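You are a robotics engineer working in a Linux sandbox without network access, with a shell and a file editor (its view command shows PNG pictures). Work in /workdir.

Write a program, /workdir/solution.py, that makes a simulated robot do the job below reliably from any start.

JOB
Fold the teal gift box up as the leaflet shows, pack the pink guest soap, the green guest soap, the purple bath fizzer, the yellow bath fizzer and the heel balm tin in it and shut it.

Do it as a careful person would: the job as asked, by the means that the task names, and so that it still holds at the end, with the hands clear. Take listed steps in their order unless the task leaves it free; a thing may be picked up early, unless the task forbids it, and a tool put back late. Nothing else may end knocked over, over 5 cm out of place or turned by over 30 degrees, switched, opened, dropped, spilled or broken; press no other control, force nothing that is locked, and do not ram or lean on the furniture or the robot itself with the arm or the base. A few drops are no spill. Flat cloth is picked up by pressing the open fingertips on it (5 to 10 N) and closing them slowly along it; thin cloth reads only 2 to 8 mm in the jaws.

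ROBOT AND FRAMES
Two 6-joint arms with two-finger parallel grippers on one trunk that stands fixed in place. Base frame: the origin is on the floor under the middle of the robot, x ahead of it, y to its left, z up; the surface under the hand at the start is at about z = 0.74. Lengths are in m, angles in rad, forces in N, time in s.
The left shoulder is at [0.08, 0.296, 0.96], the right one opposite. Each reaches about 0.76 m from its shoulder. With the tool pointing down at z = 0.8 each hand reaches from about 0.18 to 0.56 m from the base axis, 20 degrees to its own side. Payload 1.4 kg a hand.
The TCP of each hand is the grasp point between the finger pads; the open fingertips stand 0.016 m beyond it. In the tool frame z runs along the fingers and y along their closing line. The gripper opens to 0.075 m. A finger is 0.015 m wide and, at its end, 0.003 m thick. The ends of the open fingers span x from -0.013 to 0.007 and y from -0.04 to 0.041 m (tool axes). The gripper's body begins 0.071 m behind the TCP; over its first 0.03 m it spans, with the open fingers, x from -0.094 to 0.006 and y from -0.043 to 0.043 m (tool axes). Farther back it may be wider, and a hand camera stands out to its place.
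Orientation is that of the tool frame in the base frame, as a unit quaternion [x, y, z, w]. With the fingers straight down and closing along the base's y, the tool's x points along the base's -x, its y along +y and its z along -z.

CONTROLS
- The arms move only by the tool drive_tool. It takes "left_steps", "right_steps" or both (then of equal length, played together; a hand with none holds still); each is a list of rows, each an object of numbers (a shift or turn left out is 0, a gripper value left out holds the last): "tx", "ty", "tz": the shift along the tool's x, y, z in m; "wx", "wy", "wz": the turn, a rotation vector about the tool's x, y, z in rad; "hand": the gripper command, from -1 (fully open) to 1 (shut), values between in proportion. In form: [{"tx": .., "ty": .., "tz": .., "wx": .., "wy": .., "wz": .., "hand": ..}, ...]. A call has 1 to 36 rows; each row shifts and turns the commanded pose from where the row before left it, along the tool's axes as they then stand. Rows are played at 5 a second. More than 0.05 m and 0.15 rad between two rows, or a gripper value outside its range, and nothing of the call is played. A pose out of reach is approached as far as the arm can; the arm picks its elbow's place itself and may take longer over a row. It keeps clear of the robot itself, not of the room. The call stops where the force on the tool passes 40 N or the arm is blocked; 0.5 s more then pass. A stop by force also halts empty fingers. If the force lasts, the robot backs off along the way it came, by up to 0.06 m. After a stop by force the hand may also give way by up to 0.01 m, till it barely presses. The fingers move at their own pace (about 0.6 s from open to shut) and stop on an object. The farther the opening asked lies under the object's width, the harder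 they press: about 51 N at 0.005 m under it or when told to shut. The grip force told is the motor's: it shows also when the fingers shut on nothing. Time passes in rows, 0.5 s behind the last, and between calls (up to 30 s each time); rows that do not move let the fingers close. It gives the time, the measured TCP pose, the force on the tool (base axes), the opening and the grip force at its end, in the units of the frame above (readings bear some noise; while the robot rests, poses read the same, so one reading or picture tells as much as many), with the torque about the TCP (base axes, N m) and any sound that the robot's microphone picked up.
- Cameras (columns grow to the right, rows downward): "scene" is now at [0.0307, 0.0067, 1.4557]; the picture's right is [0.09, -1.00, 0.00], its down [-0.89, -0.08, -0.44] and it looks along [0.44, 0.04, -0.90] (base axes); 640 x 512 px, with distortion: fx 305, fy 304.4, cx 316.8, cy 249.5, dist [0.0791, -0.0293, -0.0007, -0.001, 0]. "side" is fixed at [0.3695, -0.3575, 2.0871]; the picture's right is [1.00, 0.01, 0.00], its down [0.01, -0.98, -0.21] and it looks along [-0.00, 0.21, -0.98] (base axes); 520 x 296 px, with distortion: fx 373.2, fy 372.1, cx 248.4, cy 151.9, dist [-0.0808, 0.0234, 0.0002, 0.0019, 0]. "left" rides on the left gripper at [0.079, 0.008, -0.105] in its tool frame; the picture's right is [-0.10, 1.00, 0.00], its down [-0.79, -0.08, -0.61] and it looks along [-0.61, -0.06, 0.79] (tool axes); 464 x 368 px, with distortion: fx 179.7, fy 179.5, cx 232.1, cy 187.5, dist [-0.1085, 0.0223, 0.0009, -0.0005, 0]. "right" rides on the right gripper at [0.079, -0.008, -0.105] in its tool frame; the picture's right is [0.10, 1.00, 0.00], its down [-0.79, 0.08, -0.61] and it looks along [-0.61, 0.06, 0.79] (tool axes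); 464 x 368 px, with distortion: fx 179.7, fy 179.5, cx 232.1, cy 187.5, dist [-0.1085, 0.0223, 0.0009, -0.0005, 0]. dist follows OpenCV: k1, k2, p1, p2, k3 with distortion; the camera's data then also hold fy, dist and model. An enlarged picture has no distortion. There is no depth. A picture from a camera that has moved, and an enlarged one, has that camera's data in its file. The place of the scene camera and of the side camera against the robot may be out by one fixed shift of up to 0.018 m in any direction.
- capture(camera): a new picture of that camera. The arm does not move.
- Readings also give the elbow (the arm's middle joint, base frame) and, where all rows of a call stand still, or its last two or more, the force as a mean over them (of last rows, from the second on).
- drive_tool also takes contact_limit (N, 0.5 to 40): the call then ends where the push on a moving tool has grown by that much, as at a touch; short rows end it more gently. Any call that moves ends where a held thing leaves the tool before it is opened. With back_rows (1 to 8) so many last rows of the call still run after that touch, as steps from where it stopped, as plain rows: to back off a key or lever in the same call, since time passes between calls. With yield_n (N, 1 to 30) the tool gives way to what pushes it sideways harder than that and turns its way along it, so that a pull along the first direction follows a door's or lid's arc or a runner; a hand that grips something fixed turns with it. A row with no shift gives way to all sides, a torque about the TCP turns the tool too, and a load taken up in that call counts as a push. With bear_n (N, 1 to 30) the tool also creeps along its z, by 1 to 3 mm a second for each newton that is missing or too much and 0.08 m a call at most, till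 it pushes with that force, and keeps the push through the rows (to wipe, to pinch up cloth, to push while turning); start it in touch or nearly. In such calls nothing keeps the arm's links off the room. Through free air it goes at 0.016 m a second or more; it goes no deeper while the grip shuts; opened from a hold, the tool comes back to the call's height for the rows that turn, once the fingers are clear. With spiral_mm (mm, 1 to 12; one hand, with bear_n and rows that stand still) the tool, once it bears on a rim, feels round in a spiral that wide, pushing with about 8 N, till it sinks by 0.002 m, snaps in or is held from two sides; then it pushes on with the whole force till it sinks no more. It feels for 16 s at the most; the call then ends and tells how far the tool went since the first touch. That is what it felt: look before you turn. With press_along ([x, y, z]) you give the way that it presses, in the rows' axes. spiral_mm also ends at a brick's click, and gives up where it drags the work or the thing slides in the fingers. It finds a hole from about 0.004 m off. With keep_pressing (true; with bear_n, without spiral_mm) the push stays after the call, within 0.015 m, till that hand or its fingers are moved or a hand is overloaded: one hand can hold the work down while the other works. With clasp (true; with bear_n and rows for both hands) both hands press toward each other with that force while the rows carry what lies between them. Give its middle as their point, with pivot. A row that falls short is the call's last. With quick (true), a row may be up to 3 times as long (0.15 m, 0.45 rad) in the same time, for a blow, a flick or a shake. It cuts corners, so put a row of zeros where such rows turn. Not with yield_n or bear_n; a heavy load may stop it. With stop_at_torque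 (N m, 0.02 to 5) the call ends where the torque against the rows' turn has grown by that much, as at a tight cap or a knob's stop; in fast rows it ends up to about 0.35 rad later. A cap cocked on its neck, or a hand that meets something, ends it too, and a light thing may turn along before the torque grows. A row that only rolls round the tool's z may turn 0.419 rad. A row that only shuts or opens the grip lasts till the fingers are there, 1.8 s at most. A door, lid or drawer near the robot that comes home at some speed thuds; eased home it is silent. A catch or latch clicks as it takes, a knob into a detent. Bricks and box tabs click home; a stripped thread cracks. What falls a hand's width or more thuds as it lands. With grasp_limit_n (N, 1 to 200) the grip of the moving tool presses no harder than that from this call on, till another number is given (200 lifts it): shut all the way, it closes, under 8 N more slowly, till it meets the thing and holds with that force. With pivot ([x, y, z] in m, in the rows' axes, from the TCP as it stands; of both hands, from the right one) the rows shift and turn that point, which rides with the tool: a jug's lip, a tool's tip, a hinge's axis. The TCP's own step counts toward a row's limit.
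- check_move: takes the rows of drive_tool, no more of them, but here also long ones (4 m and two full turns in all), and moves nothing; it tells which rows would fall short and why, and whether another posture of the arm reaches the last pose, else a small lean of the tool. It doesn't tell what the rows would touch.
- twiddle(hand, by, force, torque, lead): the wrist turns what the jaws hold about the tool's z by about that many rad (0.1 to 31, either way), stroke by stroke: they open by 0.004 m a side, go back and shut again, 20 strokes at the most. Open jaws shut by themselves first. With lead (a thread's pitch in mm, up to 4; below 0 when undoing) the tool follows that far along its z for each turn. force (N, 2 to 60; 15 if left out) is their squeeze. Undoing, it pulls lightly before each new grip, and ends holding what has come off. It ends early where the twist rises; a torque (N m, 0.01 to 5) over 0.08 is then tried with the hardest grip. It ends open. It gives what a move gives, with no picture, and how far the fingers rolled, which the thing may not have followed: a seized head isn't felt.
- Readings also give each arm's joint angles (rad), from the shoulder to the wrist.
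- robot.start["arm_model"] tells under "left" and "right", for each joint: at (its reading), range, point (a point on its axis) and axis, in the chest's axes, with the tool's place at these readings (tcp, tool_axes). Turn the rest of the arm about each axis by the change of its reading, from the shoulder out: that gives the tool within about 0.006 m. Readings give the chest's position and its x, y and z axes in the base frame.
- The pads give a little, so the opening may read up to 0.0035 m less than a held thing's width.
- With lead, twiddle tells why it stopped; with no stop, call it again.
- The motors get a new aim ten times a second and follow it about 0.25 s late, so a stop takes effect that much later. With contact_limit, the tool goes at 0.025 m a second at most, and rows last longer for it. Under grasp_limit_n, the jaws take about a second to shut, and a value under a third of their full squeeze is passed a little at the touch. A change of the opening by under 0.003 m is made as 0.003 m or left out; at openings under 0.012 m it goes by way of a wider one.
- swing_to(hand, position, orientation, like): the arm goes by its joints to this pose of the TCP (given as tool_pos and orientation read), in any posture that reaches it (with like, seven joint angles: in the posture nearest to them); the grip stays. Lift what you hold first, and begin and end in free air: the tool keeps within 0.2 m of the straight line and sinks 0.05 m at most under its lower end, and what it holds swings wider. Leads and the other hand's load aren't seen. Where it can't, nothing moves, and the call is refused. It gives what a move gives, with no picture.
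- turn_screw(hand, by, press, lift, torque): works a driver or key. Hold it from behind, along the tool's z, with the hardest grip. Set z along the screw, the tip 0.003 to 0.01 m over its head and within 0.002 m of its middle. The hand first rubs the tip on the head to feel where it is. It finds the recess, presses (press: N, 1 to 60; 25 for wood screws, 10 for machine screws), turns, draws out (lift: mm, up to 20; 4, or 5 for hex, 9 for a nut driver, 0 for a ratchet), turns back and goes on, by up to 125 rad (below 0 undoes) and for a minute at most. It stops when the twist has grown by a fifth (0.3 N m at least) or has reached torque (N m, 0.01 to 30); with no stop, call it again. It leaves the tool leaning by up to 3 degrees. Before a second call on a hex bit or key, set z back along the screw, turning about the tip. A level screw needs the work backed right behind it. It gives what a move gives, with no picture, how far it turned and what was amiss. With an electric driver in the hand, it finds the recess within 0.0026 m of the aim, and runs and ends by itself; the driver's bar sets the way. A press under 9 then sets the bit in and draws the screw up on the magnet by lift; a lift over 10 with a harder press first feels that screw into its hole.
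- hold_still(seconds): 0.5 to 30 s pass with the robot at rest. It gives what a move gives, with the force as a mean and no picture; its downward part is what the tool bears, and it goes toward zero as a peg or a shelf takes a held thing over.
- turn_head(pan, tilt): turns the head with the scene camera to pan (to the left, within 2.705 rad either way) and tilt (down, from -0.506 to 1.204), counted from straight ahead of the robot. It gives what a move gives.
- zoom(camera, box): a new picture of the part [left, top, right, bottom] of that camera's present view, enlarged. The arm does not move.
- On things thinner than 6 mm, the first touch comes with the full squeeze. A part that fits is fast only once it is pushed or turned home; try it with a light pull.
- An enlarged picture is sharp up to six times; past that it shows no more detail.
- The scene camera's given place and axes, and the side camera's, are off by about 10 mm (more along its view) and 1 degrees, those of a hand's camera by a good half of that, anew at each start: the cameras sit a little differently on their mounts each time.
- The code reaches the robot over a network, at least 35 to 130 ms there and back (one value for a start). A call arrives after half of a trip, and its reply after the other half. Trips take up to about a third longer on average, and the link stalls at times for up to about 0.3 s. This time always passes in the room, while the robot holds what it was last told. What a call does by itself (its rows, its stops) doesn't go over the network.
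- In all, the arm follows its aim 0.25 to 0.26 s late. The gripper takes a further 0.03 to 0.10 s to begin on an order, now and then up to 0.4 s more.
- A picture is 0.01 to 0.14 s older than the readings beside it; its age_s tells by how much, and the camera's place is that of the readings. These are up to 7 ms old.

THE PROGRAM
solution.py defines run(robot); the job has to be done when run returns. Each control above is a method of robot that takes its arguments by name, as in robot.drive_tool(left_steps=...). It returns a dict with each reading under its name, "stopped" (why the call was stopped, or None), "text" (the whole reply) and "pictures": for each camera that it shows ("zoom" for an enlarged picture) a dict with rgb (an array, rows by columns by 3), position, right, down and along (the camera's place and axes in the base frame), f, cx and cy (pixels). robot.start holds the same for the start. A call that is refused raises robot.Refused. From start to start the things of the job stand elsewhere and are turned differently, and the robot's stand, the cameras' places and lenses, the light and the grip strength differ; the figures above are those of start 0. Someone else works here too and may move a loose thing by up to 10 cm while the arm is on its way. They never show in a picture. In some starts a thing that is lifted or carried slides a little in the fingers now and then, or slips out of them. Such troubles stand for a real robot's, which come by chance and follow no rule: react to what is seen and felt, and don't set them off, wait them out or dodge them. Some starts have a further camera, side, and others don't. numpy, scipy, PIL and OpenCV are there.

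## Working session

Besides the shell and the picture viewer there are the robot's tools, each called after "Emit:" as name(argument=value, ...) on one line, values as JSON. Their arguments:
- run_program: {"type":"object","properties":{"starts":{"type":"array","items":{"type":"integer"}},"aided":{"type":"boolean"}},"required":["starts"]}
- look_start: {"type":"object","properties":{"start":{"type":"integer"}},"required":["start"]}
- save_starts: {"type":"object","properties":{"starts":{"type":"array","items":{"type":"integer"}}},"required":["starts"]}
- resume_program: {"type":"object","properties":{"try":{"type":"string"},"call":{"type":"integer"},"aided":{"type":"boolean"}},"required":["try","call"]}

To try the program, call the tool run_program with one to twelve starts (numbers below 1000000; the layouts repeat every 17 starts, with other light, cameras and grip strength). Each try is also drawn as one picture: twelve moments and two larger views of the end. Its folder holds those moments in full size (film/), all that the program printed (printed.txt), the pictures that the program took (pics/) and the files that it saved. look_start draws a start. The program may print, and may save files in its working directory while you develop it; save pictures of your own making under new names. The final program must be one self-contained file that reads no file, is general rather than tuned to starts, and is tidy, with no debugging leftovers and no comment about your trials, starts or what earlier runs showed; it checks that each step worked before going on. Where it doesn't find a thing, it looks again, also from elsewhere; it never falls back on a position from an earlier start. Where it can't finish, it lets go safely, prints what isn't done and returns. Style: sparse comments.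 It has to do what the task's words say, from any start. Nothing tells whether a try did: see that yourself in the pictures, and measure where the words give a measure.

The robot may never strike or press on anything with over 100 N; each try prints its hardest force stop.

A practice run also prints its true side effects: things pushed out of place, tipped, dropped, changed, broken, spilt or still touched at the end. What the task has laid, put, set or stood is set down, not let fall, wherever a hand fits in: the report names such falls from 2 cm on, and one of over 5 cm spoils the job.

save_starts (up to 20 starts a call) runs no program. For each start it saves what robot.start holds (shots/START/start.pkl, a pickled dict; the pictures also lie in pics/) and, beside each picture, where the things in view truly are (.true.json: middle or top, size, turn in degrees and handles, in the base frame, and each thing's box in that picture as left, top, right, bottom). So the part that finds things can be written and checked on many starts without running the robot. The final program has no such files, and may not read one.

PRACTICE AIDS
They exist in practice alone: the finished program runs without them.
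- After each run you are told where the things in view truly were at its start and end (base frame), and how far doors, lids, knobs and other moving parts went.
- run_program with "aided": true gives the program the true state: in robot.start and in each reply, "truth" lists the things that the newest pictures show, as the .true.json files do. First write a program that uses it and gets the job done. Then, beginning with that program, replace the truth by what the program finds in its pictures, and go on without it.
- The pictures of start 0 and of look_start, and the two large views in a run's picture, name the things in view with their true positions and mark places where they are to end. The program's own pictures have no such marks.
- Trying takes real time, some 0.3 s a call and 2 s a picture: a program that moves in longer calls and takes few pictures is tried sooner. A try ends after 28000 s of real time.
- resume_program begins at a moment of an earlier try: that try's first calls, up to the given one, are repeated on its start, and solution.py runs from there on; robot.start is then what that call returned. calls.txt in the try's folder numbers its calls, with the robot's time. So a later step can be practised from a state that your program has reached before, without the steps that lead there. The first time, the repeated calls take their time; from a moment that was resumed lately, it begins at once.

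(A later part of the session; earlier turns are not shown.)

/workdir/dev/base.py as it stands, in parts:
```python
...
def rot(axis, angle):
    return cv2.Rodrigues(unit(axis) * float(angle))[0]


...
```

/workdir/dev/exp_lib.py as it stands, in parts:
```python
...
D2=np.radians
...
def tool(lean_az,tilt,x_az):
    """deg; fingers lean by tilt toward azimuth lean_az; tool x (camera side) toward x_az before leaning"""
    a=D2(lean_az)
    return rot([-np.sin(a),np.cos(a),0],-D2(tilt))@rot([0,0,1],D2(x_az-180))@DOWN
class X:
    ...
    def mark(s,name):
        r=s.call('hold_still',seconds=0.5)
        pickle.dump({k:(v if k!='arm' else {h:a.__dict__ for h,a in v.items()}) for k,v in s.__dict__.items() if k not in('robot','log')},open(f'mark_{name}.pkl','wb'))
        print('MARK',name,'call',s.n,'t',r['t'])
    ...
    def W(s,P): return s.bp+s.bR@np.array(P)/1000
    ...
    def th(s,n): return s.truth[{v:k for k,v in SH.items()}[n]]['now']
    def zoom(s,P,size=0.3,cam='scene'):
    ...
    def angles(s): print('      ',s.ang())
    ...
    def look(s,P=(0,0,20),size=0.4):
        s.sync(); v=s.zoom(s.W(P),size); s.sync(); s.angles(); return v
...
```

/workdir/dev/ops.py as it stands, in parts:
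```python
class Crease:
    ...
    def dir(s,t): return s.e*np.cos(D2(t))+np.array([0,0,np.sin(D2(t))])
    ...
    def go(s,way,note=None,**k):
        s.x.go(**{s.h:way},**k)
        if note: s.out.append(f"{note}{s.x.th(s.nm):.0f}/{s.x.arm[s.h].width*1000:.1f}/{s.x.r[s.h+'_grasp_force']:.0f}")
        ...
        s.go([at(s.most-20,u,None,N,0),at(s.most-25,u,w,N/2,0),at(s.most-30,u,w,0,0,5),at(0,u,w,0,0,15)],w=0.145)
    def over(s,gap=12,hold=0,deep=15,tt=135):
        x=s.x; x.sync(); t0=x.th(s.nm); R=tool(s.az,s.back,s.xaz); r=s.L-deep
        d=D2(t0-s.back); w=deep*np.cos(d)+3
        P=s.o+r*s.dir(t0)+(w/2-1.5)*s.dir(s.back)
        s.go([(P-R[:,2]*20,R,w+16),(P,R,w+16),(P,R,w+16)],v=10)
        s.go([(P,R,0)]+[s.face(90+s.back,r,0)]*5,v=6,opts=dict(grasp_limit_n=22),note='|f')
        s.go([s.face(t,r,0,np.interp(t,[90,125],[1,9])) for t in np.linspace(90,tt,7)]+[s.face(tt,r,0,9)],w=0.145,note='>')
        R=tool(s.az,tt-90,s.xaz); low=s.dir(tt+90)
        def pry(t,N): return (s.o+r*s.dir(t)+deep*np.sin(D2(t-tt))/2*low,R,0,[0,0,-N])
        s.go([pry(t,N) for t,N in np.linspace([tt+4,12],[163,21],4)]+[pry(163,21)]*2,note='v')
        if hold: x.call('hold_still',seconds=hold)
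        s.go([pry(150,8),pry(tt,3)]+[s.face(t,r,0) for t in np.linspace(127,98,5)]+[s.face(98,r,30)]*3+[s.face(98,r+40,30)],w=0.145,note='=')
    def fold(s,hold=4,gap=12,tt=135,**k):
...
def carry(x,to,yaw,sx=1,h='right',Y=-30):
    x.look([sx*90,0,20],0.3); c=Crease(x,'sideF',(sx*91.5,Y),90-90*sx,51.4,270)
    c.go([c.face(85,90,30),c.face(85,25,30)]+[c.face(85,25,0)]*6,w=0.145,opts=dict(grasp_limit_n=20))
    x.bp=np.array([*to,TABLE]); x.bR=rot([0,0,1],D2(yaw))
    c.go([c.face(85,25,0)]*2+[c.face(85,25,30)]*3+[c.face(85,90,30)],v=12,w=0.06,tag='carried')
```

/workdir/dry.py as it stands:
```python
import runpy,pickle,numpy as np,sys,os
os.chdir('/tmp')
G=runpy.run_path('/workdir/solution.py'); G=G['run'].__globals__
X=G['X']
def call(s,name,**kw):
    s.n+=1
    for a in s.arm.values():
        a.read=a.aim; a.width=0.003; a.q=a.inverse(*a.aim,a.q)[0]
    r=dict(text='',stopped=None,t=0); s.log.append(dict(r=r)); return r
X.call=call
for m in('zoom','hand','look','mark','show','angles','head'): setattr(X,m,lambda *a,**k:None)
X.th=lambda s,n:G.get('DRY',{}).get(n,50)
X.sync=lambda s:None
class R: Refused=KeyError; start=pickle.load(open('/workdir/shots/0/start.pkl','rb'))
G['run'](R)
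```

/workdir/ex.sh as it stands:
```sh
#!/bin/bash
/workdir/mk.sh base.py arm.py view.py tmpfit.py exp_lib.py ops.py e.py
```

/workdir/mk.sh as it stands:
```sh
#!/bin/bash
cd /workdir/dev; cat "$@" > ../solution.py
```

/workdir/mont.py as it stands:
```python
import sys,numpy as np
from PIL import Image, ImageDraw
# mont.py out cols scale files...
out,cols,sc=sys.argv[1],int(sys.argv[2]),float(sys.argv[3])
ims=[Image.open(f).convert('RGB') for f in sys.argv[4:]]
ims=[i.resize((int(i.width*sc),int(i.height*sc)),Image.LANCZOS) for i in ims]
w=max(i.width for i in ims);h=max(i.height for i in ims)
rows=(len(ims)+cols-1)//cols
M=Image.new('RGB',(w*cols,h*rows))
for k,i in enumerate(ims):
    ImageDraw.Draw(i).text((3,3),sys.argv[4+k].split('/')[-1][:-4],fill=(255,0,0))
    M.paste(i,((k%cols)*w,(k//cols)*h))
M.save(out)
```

```bash
cd /workdir
python - <<'E'
import pickle
L=pickle.load(open('runs/072_start0/log.pkl','rb'))
for l in L:
    if 'click' in l['r']['text']: print({k:v for k,v in l['r'].items() if k not in('truth','pictures')})
E
cat > dev/e.py <<'E'
RESUME='072_start0/mark_seated.pkl'
DRY=dict()
def main(x):
    carry(x,(0.385,-0.17),10)
    Crease(x,'wingF',(87.3,-225),0,42.9,270,most=55).fold()
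    Crease(x,'wingN',(-87.3,-225),180,42.9,270,most=44,back=-12).fold(tt=130)
    Crease(x,'flap',(0,-285.5),-90,45.5,180,most=55).fold()
    x.go(right=[([0,-330,150],tool(0,0,180))])
    x.look([0,-200,20],0.4)
    x.mark('wings')
E
./ex.sh; python dry.py | grep '!!'
```

```text
{'stopped': None, 'text': "t: 322.9\nleft_tool_pos: [0.3795, 0.2052, 0.8982]\nleft_orientation: [0.311, 0.95, 0.007, -0.016]\nleft_contact_force: [0.9, -0.1, -0.8]\nleft_torque: [-0.02, 0.02, 0.03]\nleft_grip_width: 0.0306\nleft_grasp_force: 0.0\nleft_joint angles: [0.333, 0.463, 0.0, 1.587, 1.126, 1.585, -0.297]\nleft_elbow: [0.19, 0.2551, 1.196]\nright_tool_pos: [0.3929, -0.1156, 0.811]\nright_orientation: [-0.562, 0.826, -0.005, 0.034]\nright_contact_force: [-1.0, -0.2, 9.2]\nright_torque: [-0.05, 0.04, -0.08]\nright_grip_width: 0.0\nright_grasp_force: 0.0\nright_joint angles: [0.578, 0.635, 0.0, 1.669, 0.768, 1.58, -0.618]\nright_elbow: [0.208, -0.2042, 1.1721]\nright joints allow a turn about the tool's z of: [2.793, -1.396]\nchest position: [0.0, -0.0, 0.9599]\nchest axes: [[1.0, 0.0, 0.0001], [0.0, 1.0, 0.0], [-0.0001, 0.0, 1.0]]\nhead pan, tilt: [-0.298, 1.049]\nheard: click, click", 't': 322.9, 'left_tool_pos': [0.3795, 0.2052, 0.8982], 'left_orientation': [0.311, 0.95, 0.007, -0.016], 'left_contact_force': [0.9, -0.1, -0.8], 'left_torque': [-0.02, 0.02, 0.03], 'left_grip_width': 0.0306, 'left_grasp_force': 0.0, 'left_joint angles': [0.333, 0.463, 0.0, 1.587, 1.126, 1.585, -0.297], 'left_elbow': [0.19, 0.2551, 1.196], 'right_tool_pos': [0.3929, -0.1156, 0.811], 'right_orientation': [-0.562, 0.826, -0.005, 0.034], 'right_contact_force': [-1.0, -0.2, 9.2], 'right_torque': [-0.05, 0.04, -0.08], 'right_grip_width': 0.0, 'right_grasp_force': 0.0, 'right_joint angles': [0.578, 0.635, 0.0, 1.669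, 0.768, 1.58, -0.618], 'right_elbow': [0.208, -0.2042, 1.1721], "right joints allow a turn about the tool's z of": [2.793, -1.396], 'chest position': [0.0, -0.0, 0.9599], 'chest axes': [[1.0, 0.0, 0.0001], [0.0, 1.0, 0.0], [-0.0001, 0.0, 1.0]], 'head pan, tilt': [-0.298, 1.049], 'heard': 'click, click'}
  !! 174 miss right 0.0075 [-113. -225.   42.] [-0.35  0.03  2.64  0.23  1.48 -2.06]
  !! 175 miss right 0.0055 [-109. -225.   22.] [-0.34  0.13  2.65  0.11  1.49 -2.06]
```

```bash
cd /workdir; sed -i 's/42.9,270/42.9,90/' dev/e.py; ./ex.sh; python dry.py | grep '!!'
```

```text
  !! 151 miss right 0.6246 [ 111. -225.   10.] [-0.22  0.52  2.1   0.44  1.56 -2.06]
  !! 154 miss right 0.3963 [ 112. -225.   19.] [ 2.91  2.06  3.05 -1.54  1.58 -1.99]
  !! 154 gap right -0.057 trunk [ 104. -225.   20.]
  !! 155 miss right 0.3907 [ 103. -225.   15.] [ 2.9   2.06  3.05 -1.54  1.56 -1.99]
  !! 155 gap right -0.057 trunk [ 103. -225.   15.]
  !! 156 miss right 0.3869 [ 102. -225.    3.] [ 2.9   2.06  3.05 -1.54  1.56 -1.99]
  !! 156 gap right -0.057 trunk [ 102. -225.    3.]
  !! 157 miss right 0.387 [ 102. -225.    3.] [ 2.9   2.06  3.05 -1.54  1.56 -1.99]
  !! 157 gap right -0.061 trunk [  95. -225.   17.]
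  !! 158 miss right 0.3866 [ 100. -225.   19.] [ 2.9   2.06  3.05 -1.54  1.58 -2.  ]
  !! 158 gap right -0.057 trunk [  96. -225.   15.]
  !! 159 miss right 0.4155 [ 112. -225.   42.] [ 2.92  2.06  3.05 -1.54  1.52 -1.98]
  !! 159 gap right -0.057 trunk [ 104. -225.   27.]
  !! 160 miss right 0.4063 [ 109. -225.   22.] [ 2.92  2.06  3.05 -1.54  1.52 -1.98]
  !! 160 gap right -0.057 trunk [ 109. -225.   22.]
  !! 161 miss right 0.3869 [  90. -225.   29.] [ 2.89  2.06  3.05 -1.54  1.55 -2.  ]
  !! 161 gap right -0.057 trunk [  90. -225.   29.]
  !! 162 miss right 0.3315 [  66. -225.   19.] [ 2.73  2.06  3.05 -1.54  1.95 -2.  ]
  !! 162 gap right -0.057 trunk [  66. -225.   19.]
  !! 164 miss right 0.3794 [  78. -225.   69.] [ 2.86  2.06  3.05 -1.54  1.63 -2.03]
  !! 164 gap right -0.057 trunk [  59. -225.    9.]
  !! 165 miss right 0.3596 [  50. -225.   71.] [ 2.83  2.06  3.05 -1.54  1.63 -2.06]
  !! 165 gap right -0.057 trunk [  50. -225.   71.]
  !! 166 miss right 0.2235 [-111. -225.   10.] [ 2.54  2.06  3.05 -1.54  1.68 -2.06]
  !! 166 gap right -0.057 trunk [-111. -225.   10.]
  !! 167 miss right 0.2222 [-110. -225.    3.] [ 2.55  2.06  3.05 -1.54  1.67 -2.06]
  !! 167 gap right -0.057 trunk [-109. -225.    3.]
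  !! 168 miss right 0.3195 [-105. -225.   20.] [ 2.75  2.06  3.05 -1.54  1.25 -2.06]
  !! 168 gap right -0.057 trunk [-110. -225.    4.]
  !! 169 miss right 0.3019 [-106. -225.   17.] [ 2.72  2.06  3.05 -1.54  1.31 -2.06]
  !! 169 gap right -0.057 trunk [-106. -225.   17.]
  !! 170 miss right 0.2314 [-103. -225.   15.] [ 2.57  2.06  3.05 -1.54  1.66 -2.06]
  !! 170 gap right -0.057 trunk [-103. -225.   15.]
  !! 171 miss right 0.2263 [-102. -225.    3.] [ 2.57  2.06  3.05 -1.54  1.66 -2.06]
  !! 171 gap right -0.057 trunk [-102. -225.    3.]
  !! 172 miss right 0.3217 [ -96. -225.   15.] [ 2.76  2.06  3.05 -1.54  1.25 -2.06]
  !! 172 gap right -0.057 trunk [-102. -225.    3.]
  !! 173 miss right 0.3062 [ -97. -225.   13.] [ 2.74  2.06  3.05 -1.54  1.31 -2.06]
  !! 173 gap right -0.057 trunk [ -97. -225.   13.]
  !! 174 miss right 0.2351 [-104. -225.   27.] [ 2.56  2.06  3.05 -1.54  1.67 -2.06]
  !! 174 gap right -0.057 trunk [-104. -225.   27.]
  !! 175 miss right 0.2322 [ -93. -225.   29.] [ 2.55  2.06  3.05 -1.54  1.75 -2.06]
  !! 175 gap right -0.057 trunk [-109. -225.   22.]
  !! 176 miss right 0.3307 [ -69. -225.   23.] [ 2.79  2.06  3.05 -1.54  1.29 -2.06]
  !! 176 gap right -0.057 trunk [ -90. -225.   29.]
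  !! 177 miss right 0.3323 [ -60. -225.   12.] [ 2.8   2.06  3.05 -1.54  1.3  -2.05]
  !! 177 gap right -0.057 trunk [ -68. -225.   21.]
  !! 179 miss right 0.3322 [ -60. -225.   12.] [ 2.8   2.06  3.05 -1.54  1.3  -2.05]
  !! 179 gap right -0.057 trunk [ -58. -225.    8.]
  !! 180 miss right 0.5107 [   0. -316.   82.] [ 2.6   2.06  3.05 -1.54  2.1  -2.06]
  !! 180 gap right -0.057 trunk [ -71. -233.   70.]
  !! 181 miss right 0.492 [  -0. -311.   10.] [ 2.61  2.06  3.05 -1.54  2.11 -2.06]
  !! 181 gap right -0.057 trunk [  -0. -311.   10.]
  !! 182 miss right 0.49 [   0. -309.    3.] [ 2.61  2.06  3.05 -1.54  2.09 -2.06]
  !! 182 gap right -0.057 trunk [   0. -309.    2.]
  !! 183 miss right 0.4906 [   0. -310.    4.] [ 2.62  2.06  3.05 -1.54  2.03 -2.06]
  !! 183 gap right -0.057 trunk [   0. -310.    4.]
  !! 184 miss right 0.4939 [   0. -311.   19.] [ 2.62  2.06  3.05 -1.54  2.02 -2.06]
  !! 184 gap right -0.057 trunk [   0. -303.   21.]
  !! 185 miss right 0.4904 [   0. -306.   17.] [ 2.62  2.06  3.05 -1.54  2.05 -2.06]
  !! 185 gap right -0.057 trunk [   0. -306.   17.]
  !! 186 miss right 0.4848 [  -0. -301.    3.] [ 2.62  2.06  3.05 -1.54  2.08 -2.06]
  !! 186 gap right -0.057 trunk [  -0. -301.    3.]
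  !! 187 miss right 0.4849 [   0. -301.    3.] [ 2.62  2.06  3.05 -1.54  2.08 -2.06]
  !! 187 gap right -0.057 trunk [   0. -301.    3.]
  !! 188 miss right 0.4862 [  -0. -299.   19.] [ 2.64  2.06  3.05 -1.54  2.02 -2.06]
  !! 188 gap right -0.057 trunk [  -0. -294.   16.]
  !! 189 miss right 0.4977 [  -0. -312.   44.] [ 2.6   2.06  3.05 -1.54  2.22 -2.06]
  !! 189 gap right -0.057 trunk [  -0. -304.   27.]
  !! 190 miss right 0.4921 [  -0. -309.   24.] [ 2.6   2.06  3.05 -1.54  2.22 -2.06]
  !! 190 gap right -0.057 trunk [  -0. -309.   24.]
  !! 191 miss right 0.4812 [   0. -288.   32.] [ 2.65  2.06  3.05 -1.54  2.11 -2.06]
  !! 191 gap right -0.057 trunk [   0. -288.   32.]
  !! 192 miss right 0.4491 [   0. -262.   21.] [ 2.97  2.06  3.05 -1.54  1.1  -2.06]
  !! 192 gap right -0.057 trunk [   0. -262.   21.]
  !! 194 miss right 0.4856 [   0. -276.   71.] [ 2.72  2.06  3.05 -1.54  1.84 -2.06]
  !! 194 gap right -0.057 trunk [   0. -255.    9.]
  !! 195 miss right 0.5446 [   0. -330.  150.] [ 2.59  2.06  3.05 -1.54  2.02 -2.06]
  !! 195 gap right -0.057 trunk [  -0. -289.   91.]
```

Emit:
resume_program(try="072_start0", call=148, aided=true)

```text
start 0: the program ran to its end; ended at 343 s after 5 calls; force stops 0; side effects: none; picture: runs/073_start0/film.png
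truly, at the start (base frame, m): teal gift box middle [0.372, -0.137, 0.741], turned 171.0 degrees; pink guest soap middle [0.31, 0.22, 0.753], turned -87.0 degrees; teal gift box inside top [0.372, -0.139, 0.743], turned 171.0 degrees; green guest soap middle [0.392, 0.138, 0.753], turned -87.0 degrees; purple bath fizzer middle [0.31, 0.138, 0.753], turned -90.0 degrees; yellow bath fizzer middle [0.392, 0.22, 0.753], turned -90.0 degrees; heel balm tin middle [0.472, 0.18, 0.753], turned -90.0 degrees; teal gift box front wall middle [0.389, -0.031, 0.741], turned to -0.0 degrees (shut 90.0, open 0.0); teal gift box right side middle [0.256, -0.118, 0.741], turned to 0.0 degrees (shut 90.0, open 0.0); teal gift box right front ear middle [0.273, -0.012, 0.741], turned to -0.0 degrees (shut 90.0, open 0.0); teal gift box wall top middle [0.393, -0.003, 0.741], turned to -0.0 degrees (shut 90.0, open 0.0); teal gift box inner wall middle [0.398, 0.026, 0.741], turned to -0.0 degrees (shut 90.0, open 0.0); teal gift box back wall middle [0.355, -0.243, 0.741], turned to -0.0 degrees (shut 90.0, open 0.0); teal gift box right back ear middle [0.239, -0.224, 0.741], turned to 0.0 degrees (shut 90.0, open 0.0); teal gift box left side middle [0.488, -0.156, 0.741], turned to 0.0 degrees (shut 90.0, open 0.0); teal gift box left front ear middle [0.504, -0.049, 0.741], turned to -0.0 degrees (shut 90.0, open 0.0)
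truly, at the end (base frame, m): teal gift box middle [0.388, -0.169, 0.742], turned -171.0 degrees; pink guest soap middle [0.31, 0.22, 0.753], turned -87.0 degrees; teal gift box inside top [0.388, -0.17, 0.743], turned -171.0 degrees; green guest soap middle [0.392, 0.138, 0.753], turned -87.0 degrees; purple bath fizzer middle [0.31, 0.138, 0.753], turned -90.0 degrees; yellow bath fizzer middle [0.392, 0.22, 0.753], turned -90.0 degrees; heel balm tin middle [0.472, 0.18, 0.753], turned -90.0 degrees; teal gift box left back ear middle [0.463, -0.24, 0.767], turned to 81.3 degrees (shut 90.0, open 0.0); teal gift box left side middle [0.478, -0.154, 0.767], turned to 89.5 degrees (shut 90.0, open 0.0); teal gift box back wall middle [0.404, -0.275, 0.742], turned to -0.1 degrees (shut 90.0, open 0.0); soap tray middle [0.39, 0.18, 0.745], turned -90.0 degrees; teal gift box wall top middle [0.376, -0.091, 0.792], turned to 90.8 degrees (shut 90.0, open 0.0); teal gift box right back ear middle [0.338, -0.258, 0.767], turned to 86.2 degrees (shut 90.0, open 0.0); teal gift box left lid wing middle [0.526, -0.362, 0.742], turned to 1.3 degrees (shut 90.0, open 0.0); teal gift box inner wall middle [0.376, -0.095, 0.767], turned to 88.4 degrees (shut 90.0, open 0.0); teal gift box front wall middle [0.375, -0.088, 0.767], turned to 89.4 degrees (shut 90.0, open 0.0)
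truly, parts that move: teal gift box front wall turns from 90 (shut) to 0 (open) degrees: -0 at the start, -0 to 90.4 on the way, 89.4 at the end; teal gift box right side turns from 90 (shut) to 0 (open) degrees: 0 at the start, 0 to 89.4 on the way, 89.4 at the end; teal gift box right front ear turns from 90 (shut) to 0 (open) degrees: -0 at the start, -0 to 90.5 on the way, 89.6 at the end; teal gift box wall top turns from 90 (shut) to 0 (open) degrees: -0 at the start, -0 to 90.9 on the way, 90.8 at the end; teal gift box inner wall turns from 90 (shut) to 0 (open) degrees: -0 at the start, -0 to 106.9 on the way, 88.4 at the end; teal gift box back wall turns from 90 (shut) to 0 (open) degrees: -0 at the start, -0.1 to 0.6 on the way, -0.1 at the end; teal gift box right back ear turns from 90 (shut) to 0 (open) degrees: 0 at the start, 0 to 86.2 on the way, 86.2 at the end; teal gift box left side turns from 90 (shut) to 0 (open) degrees: 0 at the start, 0 to 91.6 on the way, 89.5 at the end
       [385 -202 -7 t0] 
#151 carried r 96,-30,86 e=-3,-0,-5 F=-2,-1,-2 w=30.6/0 [388 -169 9 t0] sideF=90 
       [388 -169 9 t0] 
  !! 152 miss right 0.617 [ 113. -225.   32.] [-0.19  0.52  1.97  0.66  1.61 -2.06]
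#153 None r 98,-64,86 e=-14,161,72 F=2,1,0 w=48.5/0 [388 -169 9 t0]  right hand out of reach, approached as far as the arm can: row 5 (row 5: joint 6 at its end (1 is at the shoulder); short by 0.009 m and 0.122 rad)
ABORT
```

```bash
cd /workdir; python - <<'E'
s=open('dev/e.py').read()
if 'tool(0,0,180))],w=0.145)' not in s:
    s=s.replace("    Crease(x,'wingF'","    x.go(right=[([90,-150,100],tool(0,0,180))],w=0.145)\n    Crease(x,'wingF'")
open('dev/e.py','w').write(s)
E
cat dev/e.py; ./ex.sh; python dry.py | grep '!!' | head -5
```

```text
RESUME='072_start0/mark_seated.pkl'
DRY=dict()
def main(x):
    carry(x,(0.385,-0.17),10)
    x.go(right=[([90,-150,100],tool(0,0,180))],w=0.145)
    Crease(x,'wingF',(87.3,-225),0,42.9,90,most=55).fold()
    Crease(x,'wingN',(-87.3,-225),180,42.9,90,most=44,back=-12).fold(tt=130)
    Crease(x,'flap',(0,-285.5),-90,45.5,180,most=55).fold()
    x.go(right=[([0,-330,150],tool(0,0,180))])
    x.look([0,-200,20],0.4)
    x.mark('wings')
```

Emit:
resume_program(try="072_start0", call=148, aided=true)

```text
start 0: the program ran to its end; ended at 508 s after 64 calls; force stops 0; side effects: none; picture: runs/074_start0/film.png
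truly, at the start (base frame, m): teal gift box middle [0.372, -0.137, 0.741], turned 171.0 degrees; pink guest soap middle [0.31, 0.22, 0.753], turned -87.0 degrees; teal gift box inside top [0.372, -0.139, 0.743], turned 171.0 degrees; green guest soap middle [0.392, 0.138, 0.753], turned -87.0 degrees; purple bath fizzer middle [0.31, 0.138, 0.753], turned -90.0 degrees; yellow bath fizzer middle [0.392, 0.22, 0.753], turned -90.0 degrees; heel balm tin middle [0.472, 0.18, 0.753], turned -90.0 degrees; teal gift box front wall middle [0.389, -0.031, 0.741], turned to -0.0 degrees (shut 90.0, open 0.0); teal gift box right side middle [0.256, -0.118, 0.741], turned to 0.0 degrees (shut 90.0, open 0.0); teal gift box right front ear middle [0.273, -0.012, 0.741], turned to -0.0 degrees (shut 90.0, open 0.0); teal gift box wall top middle [0.393, -0.003, 0.741], turned to -0.0 degrees (shut 90.0, open 0.0); teal gift box inner wall middle [0.398, 0.026, 0.741], turned to -0.0 degrees (shut 90.0, open 0.0); teal gift box back wall middle [0.355, -0.243, 0.741], turned to -0.0 degrees (shut 90.0, open 0.0); teal gift box right back ear middle [0.239, -0.224, 0.741], turned to 0.0 degrees (shut 90.0, open 0.0); teal gift box left side middle [0.488, -0.156, 0.741], turned to 0.0 degrees (shut 90.0, open 0.0); teal gift box left front ear middle [0.504, -0.049, 0.741], turned to -0.0 degrees (shut 90.0, open 0.0)
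truly, at the end (base frame, m): teal gift box middle [0.382, -0.124, 0.742], turned -177.0 degrees; pink guest soap middle [0.31, 0.22, 0.753], turned -87.0 degrees; teal gift box inside top [0.382, -0.125, 0.743], turned -177.0 degrees; green guest soap middle [0.392, 0.138, 0.753], turned -87.0 degrees; purple bath fizzer middle [0.31, 0.138, 0.753], turned -90.0 degrees; yellow bath fizzer middle [0.392, 0.22, 0.753], turned -90.0 degrees; heel balm tin middle [0.472, 0.18, 0.753], turned -90.0 degrees; teal gift box lid flap middle [0.395, -0.412, 0.762], turned to 81.3 degrees (shut 90.0, open 0.0); soap tray middle [0.39, 0.18, 0.745], turned -90.0 degrees; teal gift box lid middle [0.392, -0.333, 0.741], turned to 0.0 degrees (shut 90.0, open 0.0); teal gift box right lid wing middle [0.307, -0.34, 0.761], turned to 95.7 degrees (shut 90.0, open 0.0); teal gift box left lid wing middle [0.483, -0.332, 0.761], turned to 76.0 degrees (shut 90.0, open 0.0); teal gift box wall top middle [0.378, -0.045, 0.792], turned to 90.8 degrees (shut 90.0, open 0.0); teal gift box front wall middle [0.378, -0.042, 0.767], turned to 89.4 degrees (shut 90.0, open 0.0); teal gift box back wall middle [0.387, -0.231, 0.742], turned to -0.0 degrees (shut 90.0, open 0.0); teal gift box inner wall middle [0.379, -0.049, 0.767], turned to 88.4 degrees (shut 90.0, open 0.0)
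truly, parts that move: teal gift box front wall turns from 90 (shut) to 0 (open) degrees: -0 at the start, -0 to 89.5 on the way, 89.4 at the end; teal gift box right side turns from 90 (shut) to 0 (open) degrees: 0 at the start, 0 to 89.4 on the way, 89.4 at the end; teal gift box right front ear turns from 90 (shut) to 0 (open) degrees: -0 at the start, -0 to -0 on the way, -0 at the end; teal gift box wall top turns from 90 (shut) to 0 (open) degrees: -0 at the start, -0 to 90.9 on the way, 90.8 at the end; teal gift box inner wall turns from 90 (shut) to 0 (open) degrees: -0 at the start, -0 to 88.4 on the way, 88.4 at the end; teal gift box back wall turns from 90 (shut) to 0 (open) degrees: -0 at the start, -0.1 to 0.6 on the way, -0 at the end; teal gift box right back ear turns from 90 (shut) to 0 (open) degrees: 0 at the start, 0 to 86.2 on the way, 85.8 at the end; teal gift box left side turns from 90 (shut) to 0 (open) degrees: 0 at the start, 0 to 91.4 on the way, 90.1 at the end
       [385 -202 -7 t0] 
#151 carried r 96,-31,87 e=-3,-1,-4 F=2,-0,-2 w=30.6/0 [387 -170 9 t0] sideF=90 
       [387 -170 9 t0] 
168 wingF |2/43.2/15 >59/38.9/14 =29/48.5/0 |34/30.8/8 >91/31.7/13 |f80/2.3/21 >136/2.3/21 v162/8.5/27 =95/30.4/0
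       [388 -165 6 t0] wingF=95
188 wingN |0/39.1/15 >46/38.4/15 =16/49.2/0 |17/38.4/7 >64/37.5/9 |34/33.4/6 >81/32.2/6 |f76/2.3/20 >130/2.3/19 v164/9.2/20 =96/30.4/0
       [381 -163 5 t0] wingN=96
  (left tool) 3 15
209 flap |0/41.6/16 >59/25.5/16 =12/52.0/0 |12/40.5/10 >73/32.9/10 |54/23.0/3 >110/20.0/13 |f77/2.5/22 >134/2.5/22 v139/3.0/26 =81/30.6/0
       [382 -124 3 t0] wingF=76 flap=81
MARK wings call 212 t 508.4
```

```bash
cd /workdir
python - <<'E'
s=open('dev/ops.py').read()
s=s.replace("def over(s,gap=12,hold=0,deep=15,tt=135):","def over(s,gap=12,hold=0,deep=15,tt=135,flat=False):")
s=s.replace("""        if hold: x.call('hold_still',seconds=hold)
        s.go([pry(150,8)""","""        if flat:
            def B(t,lean,w,N,rr=33,up=0):
                R=tool(s.az,lean,s.xaz); d=s.dir(lean)
                return (s.o+rr*s.dir(t)+[0,0,2+up]-w/2*d,R,w,[0,0,-N],np.sign(R[:,1]@d)*w/2)
            x.smooth=True; x.arm[s.h].grip=9
            s.go([B(164,35,13,18),B(167,22,20,17),B(172,10,26,17)]+[B(176,5,28,18)]*3,w=0.08,note='_')
            x.smooth=False; x.call('hold_still',seconds=hold)
            s.go([B(160,0,40,8),B(135,-5,50,3),B(105,-5,50,0),B(90,-5,50,0),B(80,-5,50,0,up=50)],v=10,note='=')
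            return
        if hold: x.call('hold_still',seconds=hold)
        s.go([pry(150,8)""")
s+='''
def lidpt(b,l,X,s,d):
    e=lambda t:np.array([0,-np.cos(D2(t)),np.sin(D2(t))])
    return np.array([X,-81.6,1.5])+50.9*e(b)+s*e(b+l)+d*e(b+l+90)
def raise_lid(x):
    x.look([0,-80,40],0.5); R=rot([1,0,0],-D2(3))@tool(0,25,180)
    x.go(left=[([-50,80,120],R,30),([-50,79,70],R,30),([-50,78,30],R,30)]+[([-50,78,30],R,0)]*6+[([-50,78,30],R,0,[0,0,-8])],v=25,w=0.145,opts=dict(grasp_limit_n=40),tag='hold')
    def wing(b,l,lean,g,F=0,out=0):
        R=tool(90,lean,270)
        return (lidpt(b,l,87.3,112,22)-out*R[:,2],R,g,F*(lidpt(b,l,0,0,1)-lidpt(b,l,0,0,0)))
    x.go(right=[([60,-250,110],tool(0,0,180),25),wing(0,0,10,25,out=50),wing(0,0,10,25)]+[wing(0,0,10,0)]*6,w=0.145,opts=dict(grasp_limit_n=14),tag='wing')
    for b,l,lean,F in((25,8,-10,2),(50,20,-25,2),(58,55,-40,2),(90,25,-40,2)):
        x.go(right=[wing(b,l,lean,0,F)],v=10,tag=f'{b},{l}')
    x.call('hold_still',seconds=3); x.zoom(x.W([0,-80,80]),0.5)
    x.go(right=[wing(60,25,-25,0)]+[wing(60,25,-25,20)]*3+[wing(60,25,-25,20,out=60)],v=10,tag='free')
'''
open('dev/ops.py','w').write(s)
E
cat > dev/e.py <<'E'
RESUME='074_start0/mark_wings.pkl'
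DRY=dict(flap=81,wingF=76)
def main(x):
    c=Crease(x,'flap',(-25,-285.5),-90,45.5,180,most=55); c.over(hold=4,flat=True); print(*c.out); x.look([0,-200,20],0.4)
    x.go(right=[([60,-230,100],tool(0,0,120))],w=0.145)
    c=Crease(x,'wingF',(87.3,-205),0,42.9,90,most=55); c.over(hold=4); print(*c.out)
    x.mark('wings')
    raise_lid(x)
    x.mark('raised')
E
./ex.sh; python dry.py | grep '!!' | head
```

```text
  !! 226 gap left -0.001 trunk [-50.  78.  30.]
  !! 230 miss right 0.0528 [ 87. -45. 139.] [ 0.65  1.19  0.6   1.54  2.15 -0.86]
  !! 231 miss right 0.1128 [ 87. -14. 145.] [ 0.7   1.16  0.58  1.54  2.13 -0.84]
  !! 233 miss right 0.0868 [ 87. -23. 146.] [ 0.68  1.35  0.18  1.54  2.12 -0.85]
```

```bash
cd /workdir; sed -i 's/\[-50,\(80\|79\|78\),/[20,\1,/g; s/lidpt(b,l,87.3,112,22)/lidpt(b,l,-87.3,112,22)/' dev/ops.py; ./ex.sh; python dry.py | grep '!!' | head
```

```text
  !! 229 gap right -0.003 arm [ -87. -132.  153.]
  !! 230 gap right -0.055 arm [-87. -93. 147.]
  !! 231 gap right -0.063 arm [-87. -14. 145.]
  !! 233 gap right -0.057 arm [-87. -23. 146.]
```

```bash
cd /workdir; python - <<'E'
s=open('dev/ops.py').read()
s=s[:s.index("    for b,l,lean,F in((25,8")]+'''    for b,l,lean,F in((25,6,0,2),(50,8,-8,2),(75,8,-12,2)):
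        x.go(right=[wing(b,l,lean,0,F)],v=12,tag=f'{b},{l}')
    x.call('hold_still',seconds=3); x.zoom(x.W([0,-80,80]),0.5)
    x.go(right=[wing(60,4,-10,0)]+[wing(45,0,-8,0)]+[wing(45,0,-8,20)]*3+[wing(45,0,-8,20,out=80)],v=12,tag='free')
def shut_lid(x):
    x.look([0,-80,80],0.5); R=tool(90,35,180); b0=x.th('back')
    def tip(b,l,s=132,d=-4,F=0): return (lidpt(b,l,0,s,d),R,0,F*(lidpt(b,l,0,0,1)-lidpt(b,l,0,0,0)))
    x.go(right=[tip(b0,0,230,0),tip(b0,0,180,-40),tip(b0,0,135,-25)],w=0.145)
    x.go(right=[tip(b0+10,2,135,F=0.5),tip(70,6,135,F=1.5),tip(88,9,135,F=2),tip(90,25,132,F=2.3)],v=10,tag='up')
    L=lambda l:rot([1,0,0],-D2(l))@tool(0,25,180)
    x.go(left=[([20,78,30],L(3),20)]*2+[([20,74,36],L(18),20,[0,-1,0])],tag='lean')
    x.go(right=[tip(90,48,125,F=2.3)],v=8,tag='half')
    x.go(left=[([20,90,75],L(25),20),([20,230,100],L(25),20)],tag='away')
    x.zoom(x.W([0,0,50]),0.35); x.mark('half')
    for l in(60,70,76,82,88,92):
        x.go(right=[tip(90,l,125,F=3)]*2,v=6,tag=f'{l}')
    x.zoom(x.W([0,0,50]),0.3)
    x.call('hold_still',seconds=4); x.angles()
    x.go(right=[tip(90,88,125),tip(90,80,125)],v=4,tag='ease')
    x.go(right=[([0,-150,200],R,0)],tag='off')
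'''
open('dev/ops.py','w').write(s)
E
echo "    shut_lid(x)" >> dev/e.py; ./ex.sh; python dry.py | grep '!!' | head
```

```text
  !! 233 miss right 0.04 [  -0. -262.  217.] [-0.45  0.7   1.05  1.54  1.07 -0.61]
```

```bash
cd /workdir; sed -i 's/x.go(right=\[tip(b0,0,230,0),/x.go(right=[(lidpt(b0,0,-20,185,30),tool(90,15,180),0),/' dev/ops.py; ./ex.sh; python dry.py | grep '!!' | head
```

```text
(no output)
```

Emit:
resume_program(try="074_start0", call=212, aided=true)

```text
start 0: the program ran to its end; ended at 619 s after 45 calls; force stops 0; side effects: none; picture: runs/075_start0/film.png
truly, at the start (base frame, m): teal gift box middle [0.372, -0.137, 0.741], turned 171.0 degrees; pink guest soap middle [0.31, 0.22, 0.753], turned -87.0 degrees; teal gift box inside top [0.372, -0.139, 0.743], turned 171.0 degrees; green guest soap middle [0.392, 0.138, 0.753], turned -87.0 degrees; purple bath fizzer middle [0.31, 0.138, 0.753], turned -90.0 degrees; yellow bath fizzer middle [0.392, 0.22, 0.753], turned -90.0 degrees; heel balm tin middle [0.472, 0.18, 0.753], turned -90.0 degrees; teal gift box front wall middle [0.389, -0.031, 0.741], turned to -0.0 degrees (shut 90.0, open 0.0); teal gift box right side middle [0.256, -0.118, 0.741], turned to 0.0 degrees (shut 90.0, open 0.0); teal gift box right front ear middle [0.273, -0.012, 0.741], turned to -0.0 degrees (shut 90.0, open 0.0); teal gift box wall top middle [0.393, -0.003, 0.741], turned to -0.0 degrees (shut 90.0, open 0.0); teal gift box inner wall middle [0.398, 0.026, 0.741], turned to -0.0 degrees (shut 90.0, open 0.0); teal gift box back wall middle [0.355, -0.243, 0.741], turned to -0.0 degrees (shut 90.0, open 0.0); teal gift box right back ear middle [0.239, -0.224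, 0.741], turned to 0.0 degrees (shut 90.0, open 0.0); teal gift box left side middle [0.488, -0.156, 0.741], turned to 0.0 degrees (shut 90.0, open 0.0); teal gift box left front ear middle [0.504, -0.049, 0.741], turned to -0.0 degrees (shut 90.0, open 0.0)
truly, at the end (base frame, m): teal gift box middle [0.38, -0.092, 0.741], turned -178.0 degrees; pink guest soap middle [0.31, 0.22, 0.753], turned -87.0 degrees; teal gift box inside top [0.38, -0.093, 0.743], turned -178.0 degrees; green guest soap middle [0.392, 0.138, 0.753], turned -87.0 degrees; purple bath fizzer middle [0.31, 0.138, 0.753], turned -90.0 degrees; yellow bath fizzer middle [0.392, 0.22, 0.753], turned -90.0 degrees; heel balm tin middle [0.472, 0.18, 0.753], turned -90.0 degrees; soap tray middle [0.39, 0.18, 0.745], turned -90.0 degrees; teal gift box wall top middle [0.377, -0.013, 0.793], turned to 90.0 degrees (shut 90.0, open 0.0); teal gift box front wall middle [0.377, -0.01, 0.767], turned to 89.4 degrees (shut 90.0, open 0.0); teal gift box inner wall middle [0.377, -0.017, 0.767], turned to 89.2 degrees (shut 90.0, open 0.0); teal gift box right front ear middle [0.315, -0.015, 0.767], turned to 89.6 degrees (shut 90.0, open 0.0); teal gift box right back ear middle [0.319, -0.174, 0.767], turned to 86.0 degrees (shut 90.0, open 0.0); teal gift box right lid wing middle [0.3, -0.306, 0.769], turned to 89.8 degrees (shut 90.0, open 0.0); teal gift box lid middle [0.387, -0.301, 0.749], turned to -2.0 degrees (shut 90.0, open 0.0); teal gift box left back ear middle [0.446, -0.17, 0.767], turned to 85.6 degrees (shut 90.0, open 0.0)
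truly, parts that move: teal gift box front wall turns from 90 (shut) to 0 (open) degrees: -0 at the start, -0 to 90.5 on the way, 89.4 at the end; teal gift box right side turns from 90 (shut) to 0 (open) degrees: 0 at the start, 0 to 89.6 on the way, 89.6 at the end; teal gift box right front ear turns from 90 (shut) to 0 (open) degrees: -0 at the start, -0 to 90 on the way, 89.6 at the end; teal gift box wall top turns from 90 (shut) to 0 (open) degrees: -0 at the start, -0 to 93.8 on the way, 90 at the end; teal gift box inner wall turns from 90 (shut) to 0 (open) degrees: -0 at the start, -0 to 89.2 on the way, 89.2 at the end; teal gift box back wall turns from 90 (shut) to 0 (open) degrees: -0 at the start, -0.1 to 4.6 on the way, 4.6 at the end; teal gift box right back ear turns from 90 (shut) to 0 (open) degrees: 0 at the start, 0 to 88.6 on the way, 86 at the end; teal gift box left side turns from 90 (shut) to 0 (open) degrees: 0 at the start, 0 to 91.4 on the way, 89.5 at the end
|f78/2.5/22 >134/2.5/22 v149/5.7/26 _132/26.9/0 =86/49.9/0
       [379 -86 2 t0] flap=86
|f80/2.5/21 >134/2.5/21 v138/2.8/22 =95/30.6/0
MARK wings call 228 t 551.5
       [378 -83 1 t0] wingF=95
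#230 hold l 19,77,33 e=-1,-1,3 F=2,-0,12 w=9.0/36 [378 -86 1 t2] top=92 
#231 wing r -89,-238,23 e=-2,7,-0 F=1,-0,0 w=2.5/17 [378 -86 1 t2] wingN=90 
#232 25,6 r -90,-211,96 e=-3,2,-3 F=1,-1,-4 w=2.8/15 [378 -86 1 t5] inner=87 lid=4 
#233 50,8 r -90,-155,147 e=-3,-0,-0 F=-2,-3,-4 w=2.8/15 [378 -86 0 t6] lid=1 
#234 75,8 r -90,-94,163 e=-3,-7,-1 F=-1,-5,-5 w=2.8/15 [378 -86 0 t6] lid=-5 
#237 free r -91,-171,211 e=-4,-1,-0 F=-0,-1,-2 w=20.0/0 [379 -88 1 t4] inner=89 earBF=86 lid=-1 
MARK raised call 238 t 581.5
       [379 -88 1 t4] 
#242 up r -2,-25,184 e=-2,5,10 F=0,-1,0 w=0.0/0 [380 -88 2 t3]  
#243 lean l 19,69,36 e=-1,-5,-0 F=2,-2,0 w=20.0/0 [380 -97 2 t2] back=4 top=90 
#244 half r -4,10,145 e=-4,2,6 F=-4,-1,-0 w=0.0/0 [380 -97 2 t2]  
#245 away l 22,230,98 e=2,0,-2 F=3,-1,-1 w=20.0/0 [380 -92 2 t0]  
MARK half call 247 t 601.4
#248 60 r -6,25,123 e=-6,1,5 F=2,1,1 w=0.0/0 [380 -92 2 t0]  
#249 70 r -5,35,104 e=-5,1,5 F=-0,0,0 w=0.0/0 [380 -92 2 t0]  
#250 76 r -7,38,89 e=-7,-1,3 F=-1,-0,1 w=0.0/0 [380 -92 2 t0]  
#251 82 r -7,40,78 e=-7,-1,4 F=1,1,1 w=0.0/0 [380 -92 2 t0]  
#252 88 r -7,41,63 e=-7,-3,2 F=-0,0,0 w=0.0/0 [380 -92 2 t0]  
#253 92 r -6,40,54 e=-6,-3,2 F=-1,-0,0 w=0.0/0 [380 -92 2 t0]  
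       [380 -92 2 t0] 
#256 ease r -5,42,84 e=-5,1,6 F=1,1,-0 w=0.0/0 [380 -92 2 t0]  
#257 off r -2,-152,204 e=-2,-2,4 F=-2,1,-0 w=0.0/0 [380 -92 2 t0]
```

```bash
cd /workdir; ls runs/075_start0/pics; python mont.py /tmp/m.png 3 0.7 $(ls runs/075_start0/pics/*.png | head -6)
```

```text
276_zoom.json
276_zoom.png
286_zoom.json
286_zoom.png
294_zoom.json
294_zoom.png
297_zoom.json
297_zoom.png
304_zoom.json
304_zoom.png
313_zoom.json
313_zoom.png
```

View /tmp/m.png

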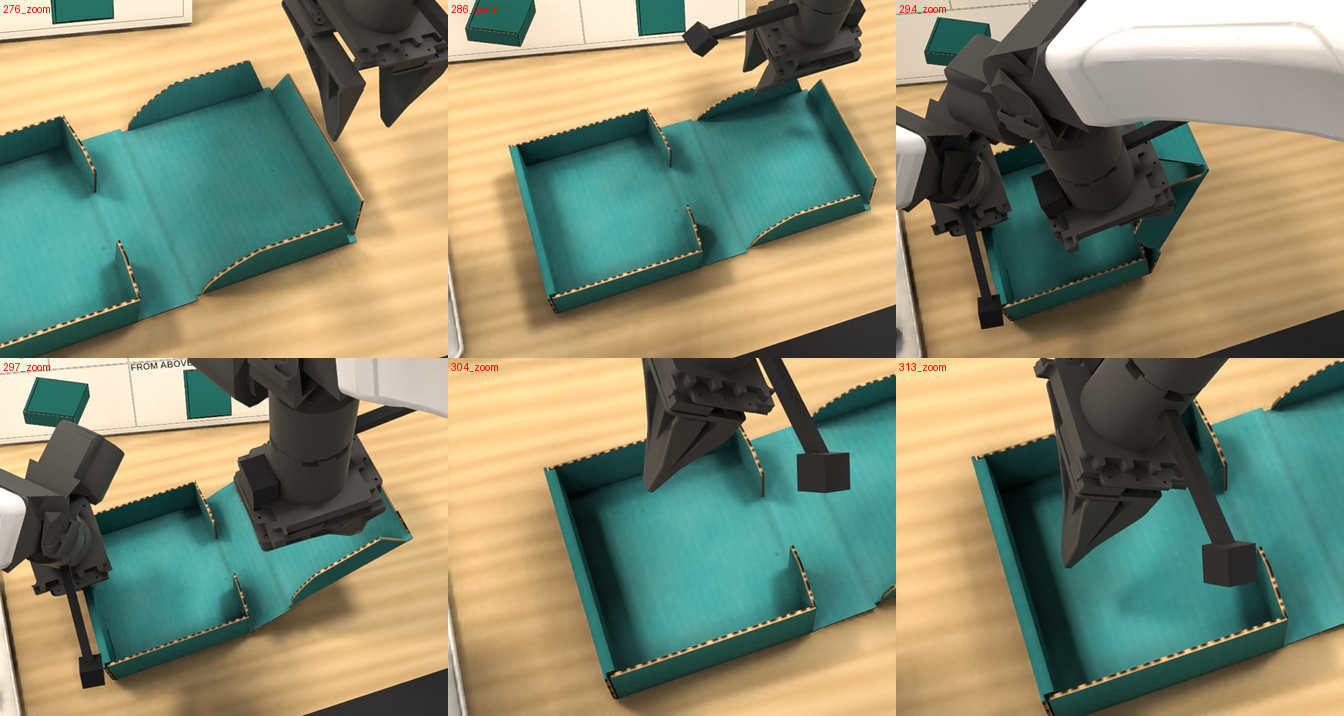

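```bash
cd /workdir; cat lg.py; python lg.py 075_start0 213 228 right
```

```text
import pickle,sys,numpy as np,glob
np.set_printoptions(suppress=True,precision=2,linewidth=200)
L=pickle.load(open(glob.glob(f'runs/{sys.argv[1]}*/log.pkl')[0],'rb'))
for e in L:
    r=e['r']
    if int(sys.argv[2])<=e['n']<=int(sys.argv[3]) and 'right_grip_width' in r:
        h=sys.argv[4] if len(sys.argv)>4 else 'right'
        p,R=e['pose'][h]; w=r[h+'_grip_width']
        print(e['n'],w,r[h+'_grasp_force'],'z',[round(float((p+R@[0,s*w/2,0.016])[2]*1000-740),1) for s in(-1,1)],'pitch',round(float(np.degrees(R[2,0])),1),r[h+'_contact_force'],r[h+'_torque'],np.array(r[h+'_joint angles']))
213 0.0184 0.0 z [28.1, 31.9] pitch 0.7 [0.2, 0.3, 0.4] [-0.01, 0.02, 0.01] [-0.39  0.64  0.    1.81  0.73  1.41 -0.46]
214 0.0025 22.1 z [27.6, 28.1] pitch 0.6 [0.3, -0.1, 0.1] [0.02, 0.0, -0.04] [-0.39  0.64  0.    1.81  0.72  1.41 -0.46]
215 0.0025 22.3 z [21.2, 19.5] pitch 0.1 [0.0, -2.0, 7.2] [-0.13, -0.02, 0.09] [0.13 0.68 0.   2.04 0.44 2.33 0.1 ]
216 0.0057 26.1 z [15.4, 11.3] pitch 0.2 [3.7, -1.1, 20.0] [-0.69, 0.02, 0.14] [0.17 0.74 0.   2.02 0.45 2.36 0.15]
217 0.0269 0.1 z [8.6, 4.3] pitch 0.5 [0.4, -5.7, 18.1] [-0.12, 0.05, -0.04] [-0.14  0.59  0.    2.03  0.45  1.74 -0.21]
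218 0.0269 0.0 z [8.6, 4.3] pitch 0.5 [-0.8, -5.2, 19.1] [-0.11, -0.02, 0.0] [-0.14  0.59  0.    2.03  0.45  1.74 -0.21]
219 0.0499 0.0 z [78.0, 84.5] pitch 0.9 [-1.2, 0.2, -2.2] [-0.03, -0.05, 0.05] [-0.3   0.47  0.    1.84  0.83  1.47 -0.36]
221 0.0499 0.1 z [98.6, 99.3] pitch 2.0 [-1.1, -0.2, -0.3] [0.08, 0.0, 0.06] [-0.13  0.57  0.    1.59  0.92  1.55  0.87]
222 0.0191 0.0 z [31.9, 28.5] pitch 2.1 [1.0, -0.9, 0.0] [0.01, 0.02, 0.01] [-0.07  0.89  0.    1.36  1.01  1.57  1.45]
223 0.0025 20.7 z [28.2, 27.7] pitch 2.1 [2.4, -0.3, 0.3] [0.05, 0.03, 0.02] [-0.07  0.88  0.    1.38  1.    1.57  1.45]
224 0.0025 21.1 z [19.3, 21.1] pitch 1.2 [2.8, 0.2, 6.1] [0.04, -0.13, 0.05] [-0.13  0.51  0.    2.66 -0.83  1.46  1.45]
225 0.0028 21.9 z [11.8, 13.8] pitch 0.5 [-1.1, 1.2, 26.5] [-0.8, 0.27, -0.52] [-0.13  0.57  0.    2.69 -0.94  1.46  1.44]
226 0.0028 22.5 z [11.8, 13.8] pitch 0.5 [-1.1, 2.1, 26.0] [-0.61, 0.21, -0.32] [-0.13  0.57  0.    2.69 -0.94  1.46  1.44]
227 0.0306 0.0 z [64.2, 67.9] pitch 2.4 [-0.3, 0.5, -1.7] [0.01, -0.03, -0.04] [-0.09  0.49  0.    1.88  0.59  1.53  1.45]
228 0.0306 0.1 z [63.8, 67.5] pitch 2.3 [-0.5, -0.2, -0.7] [0.0, -0.02, -0.02] [-0.09  0.49  0.    1.88  0.59  1.53  1.45]
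```

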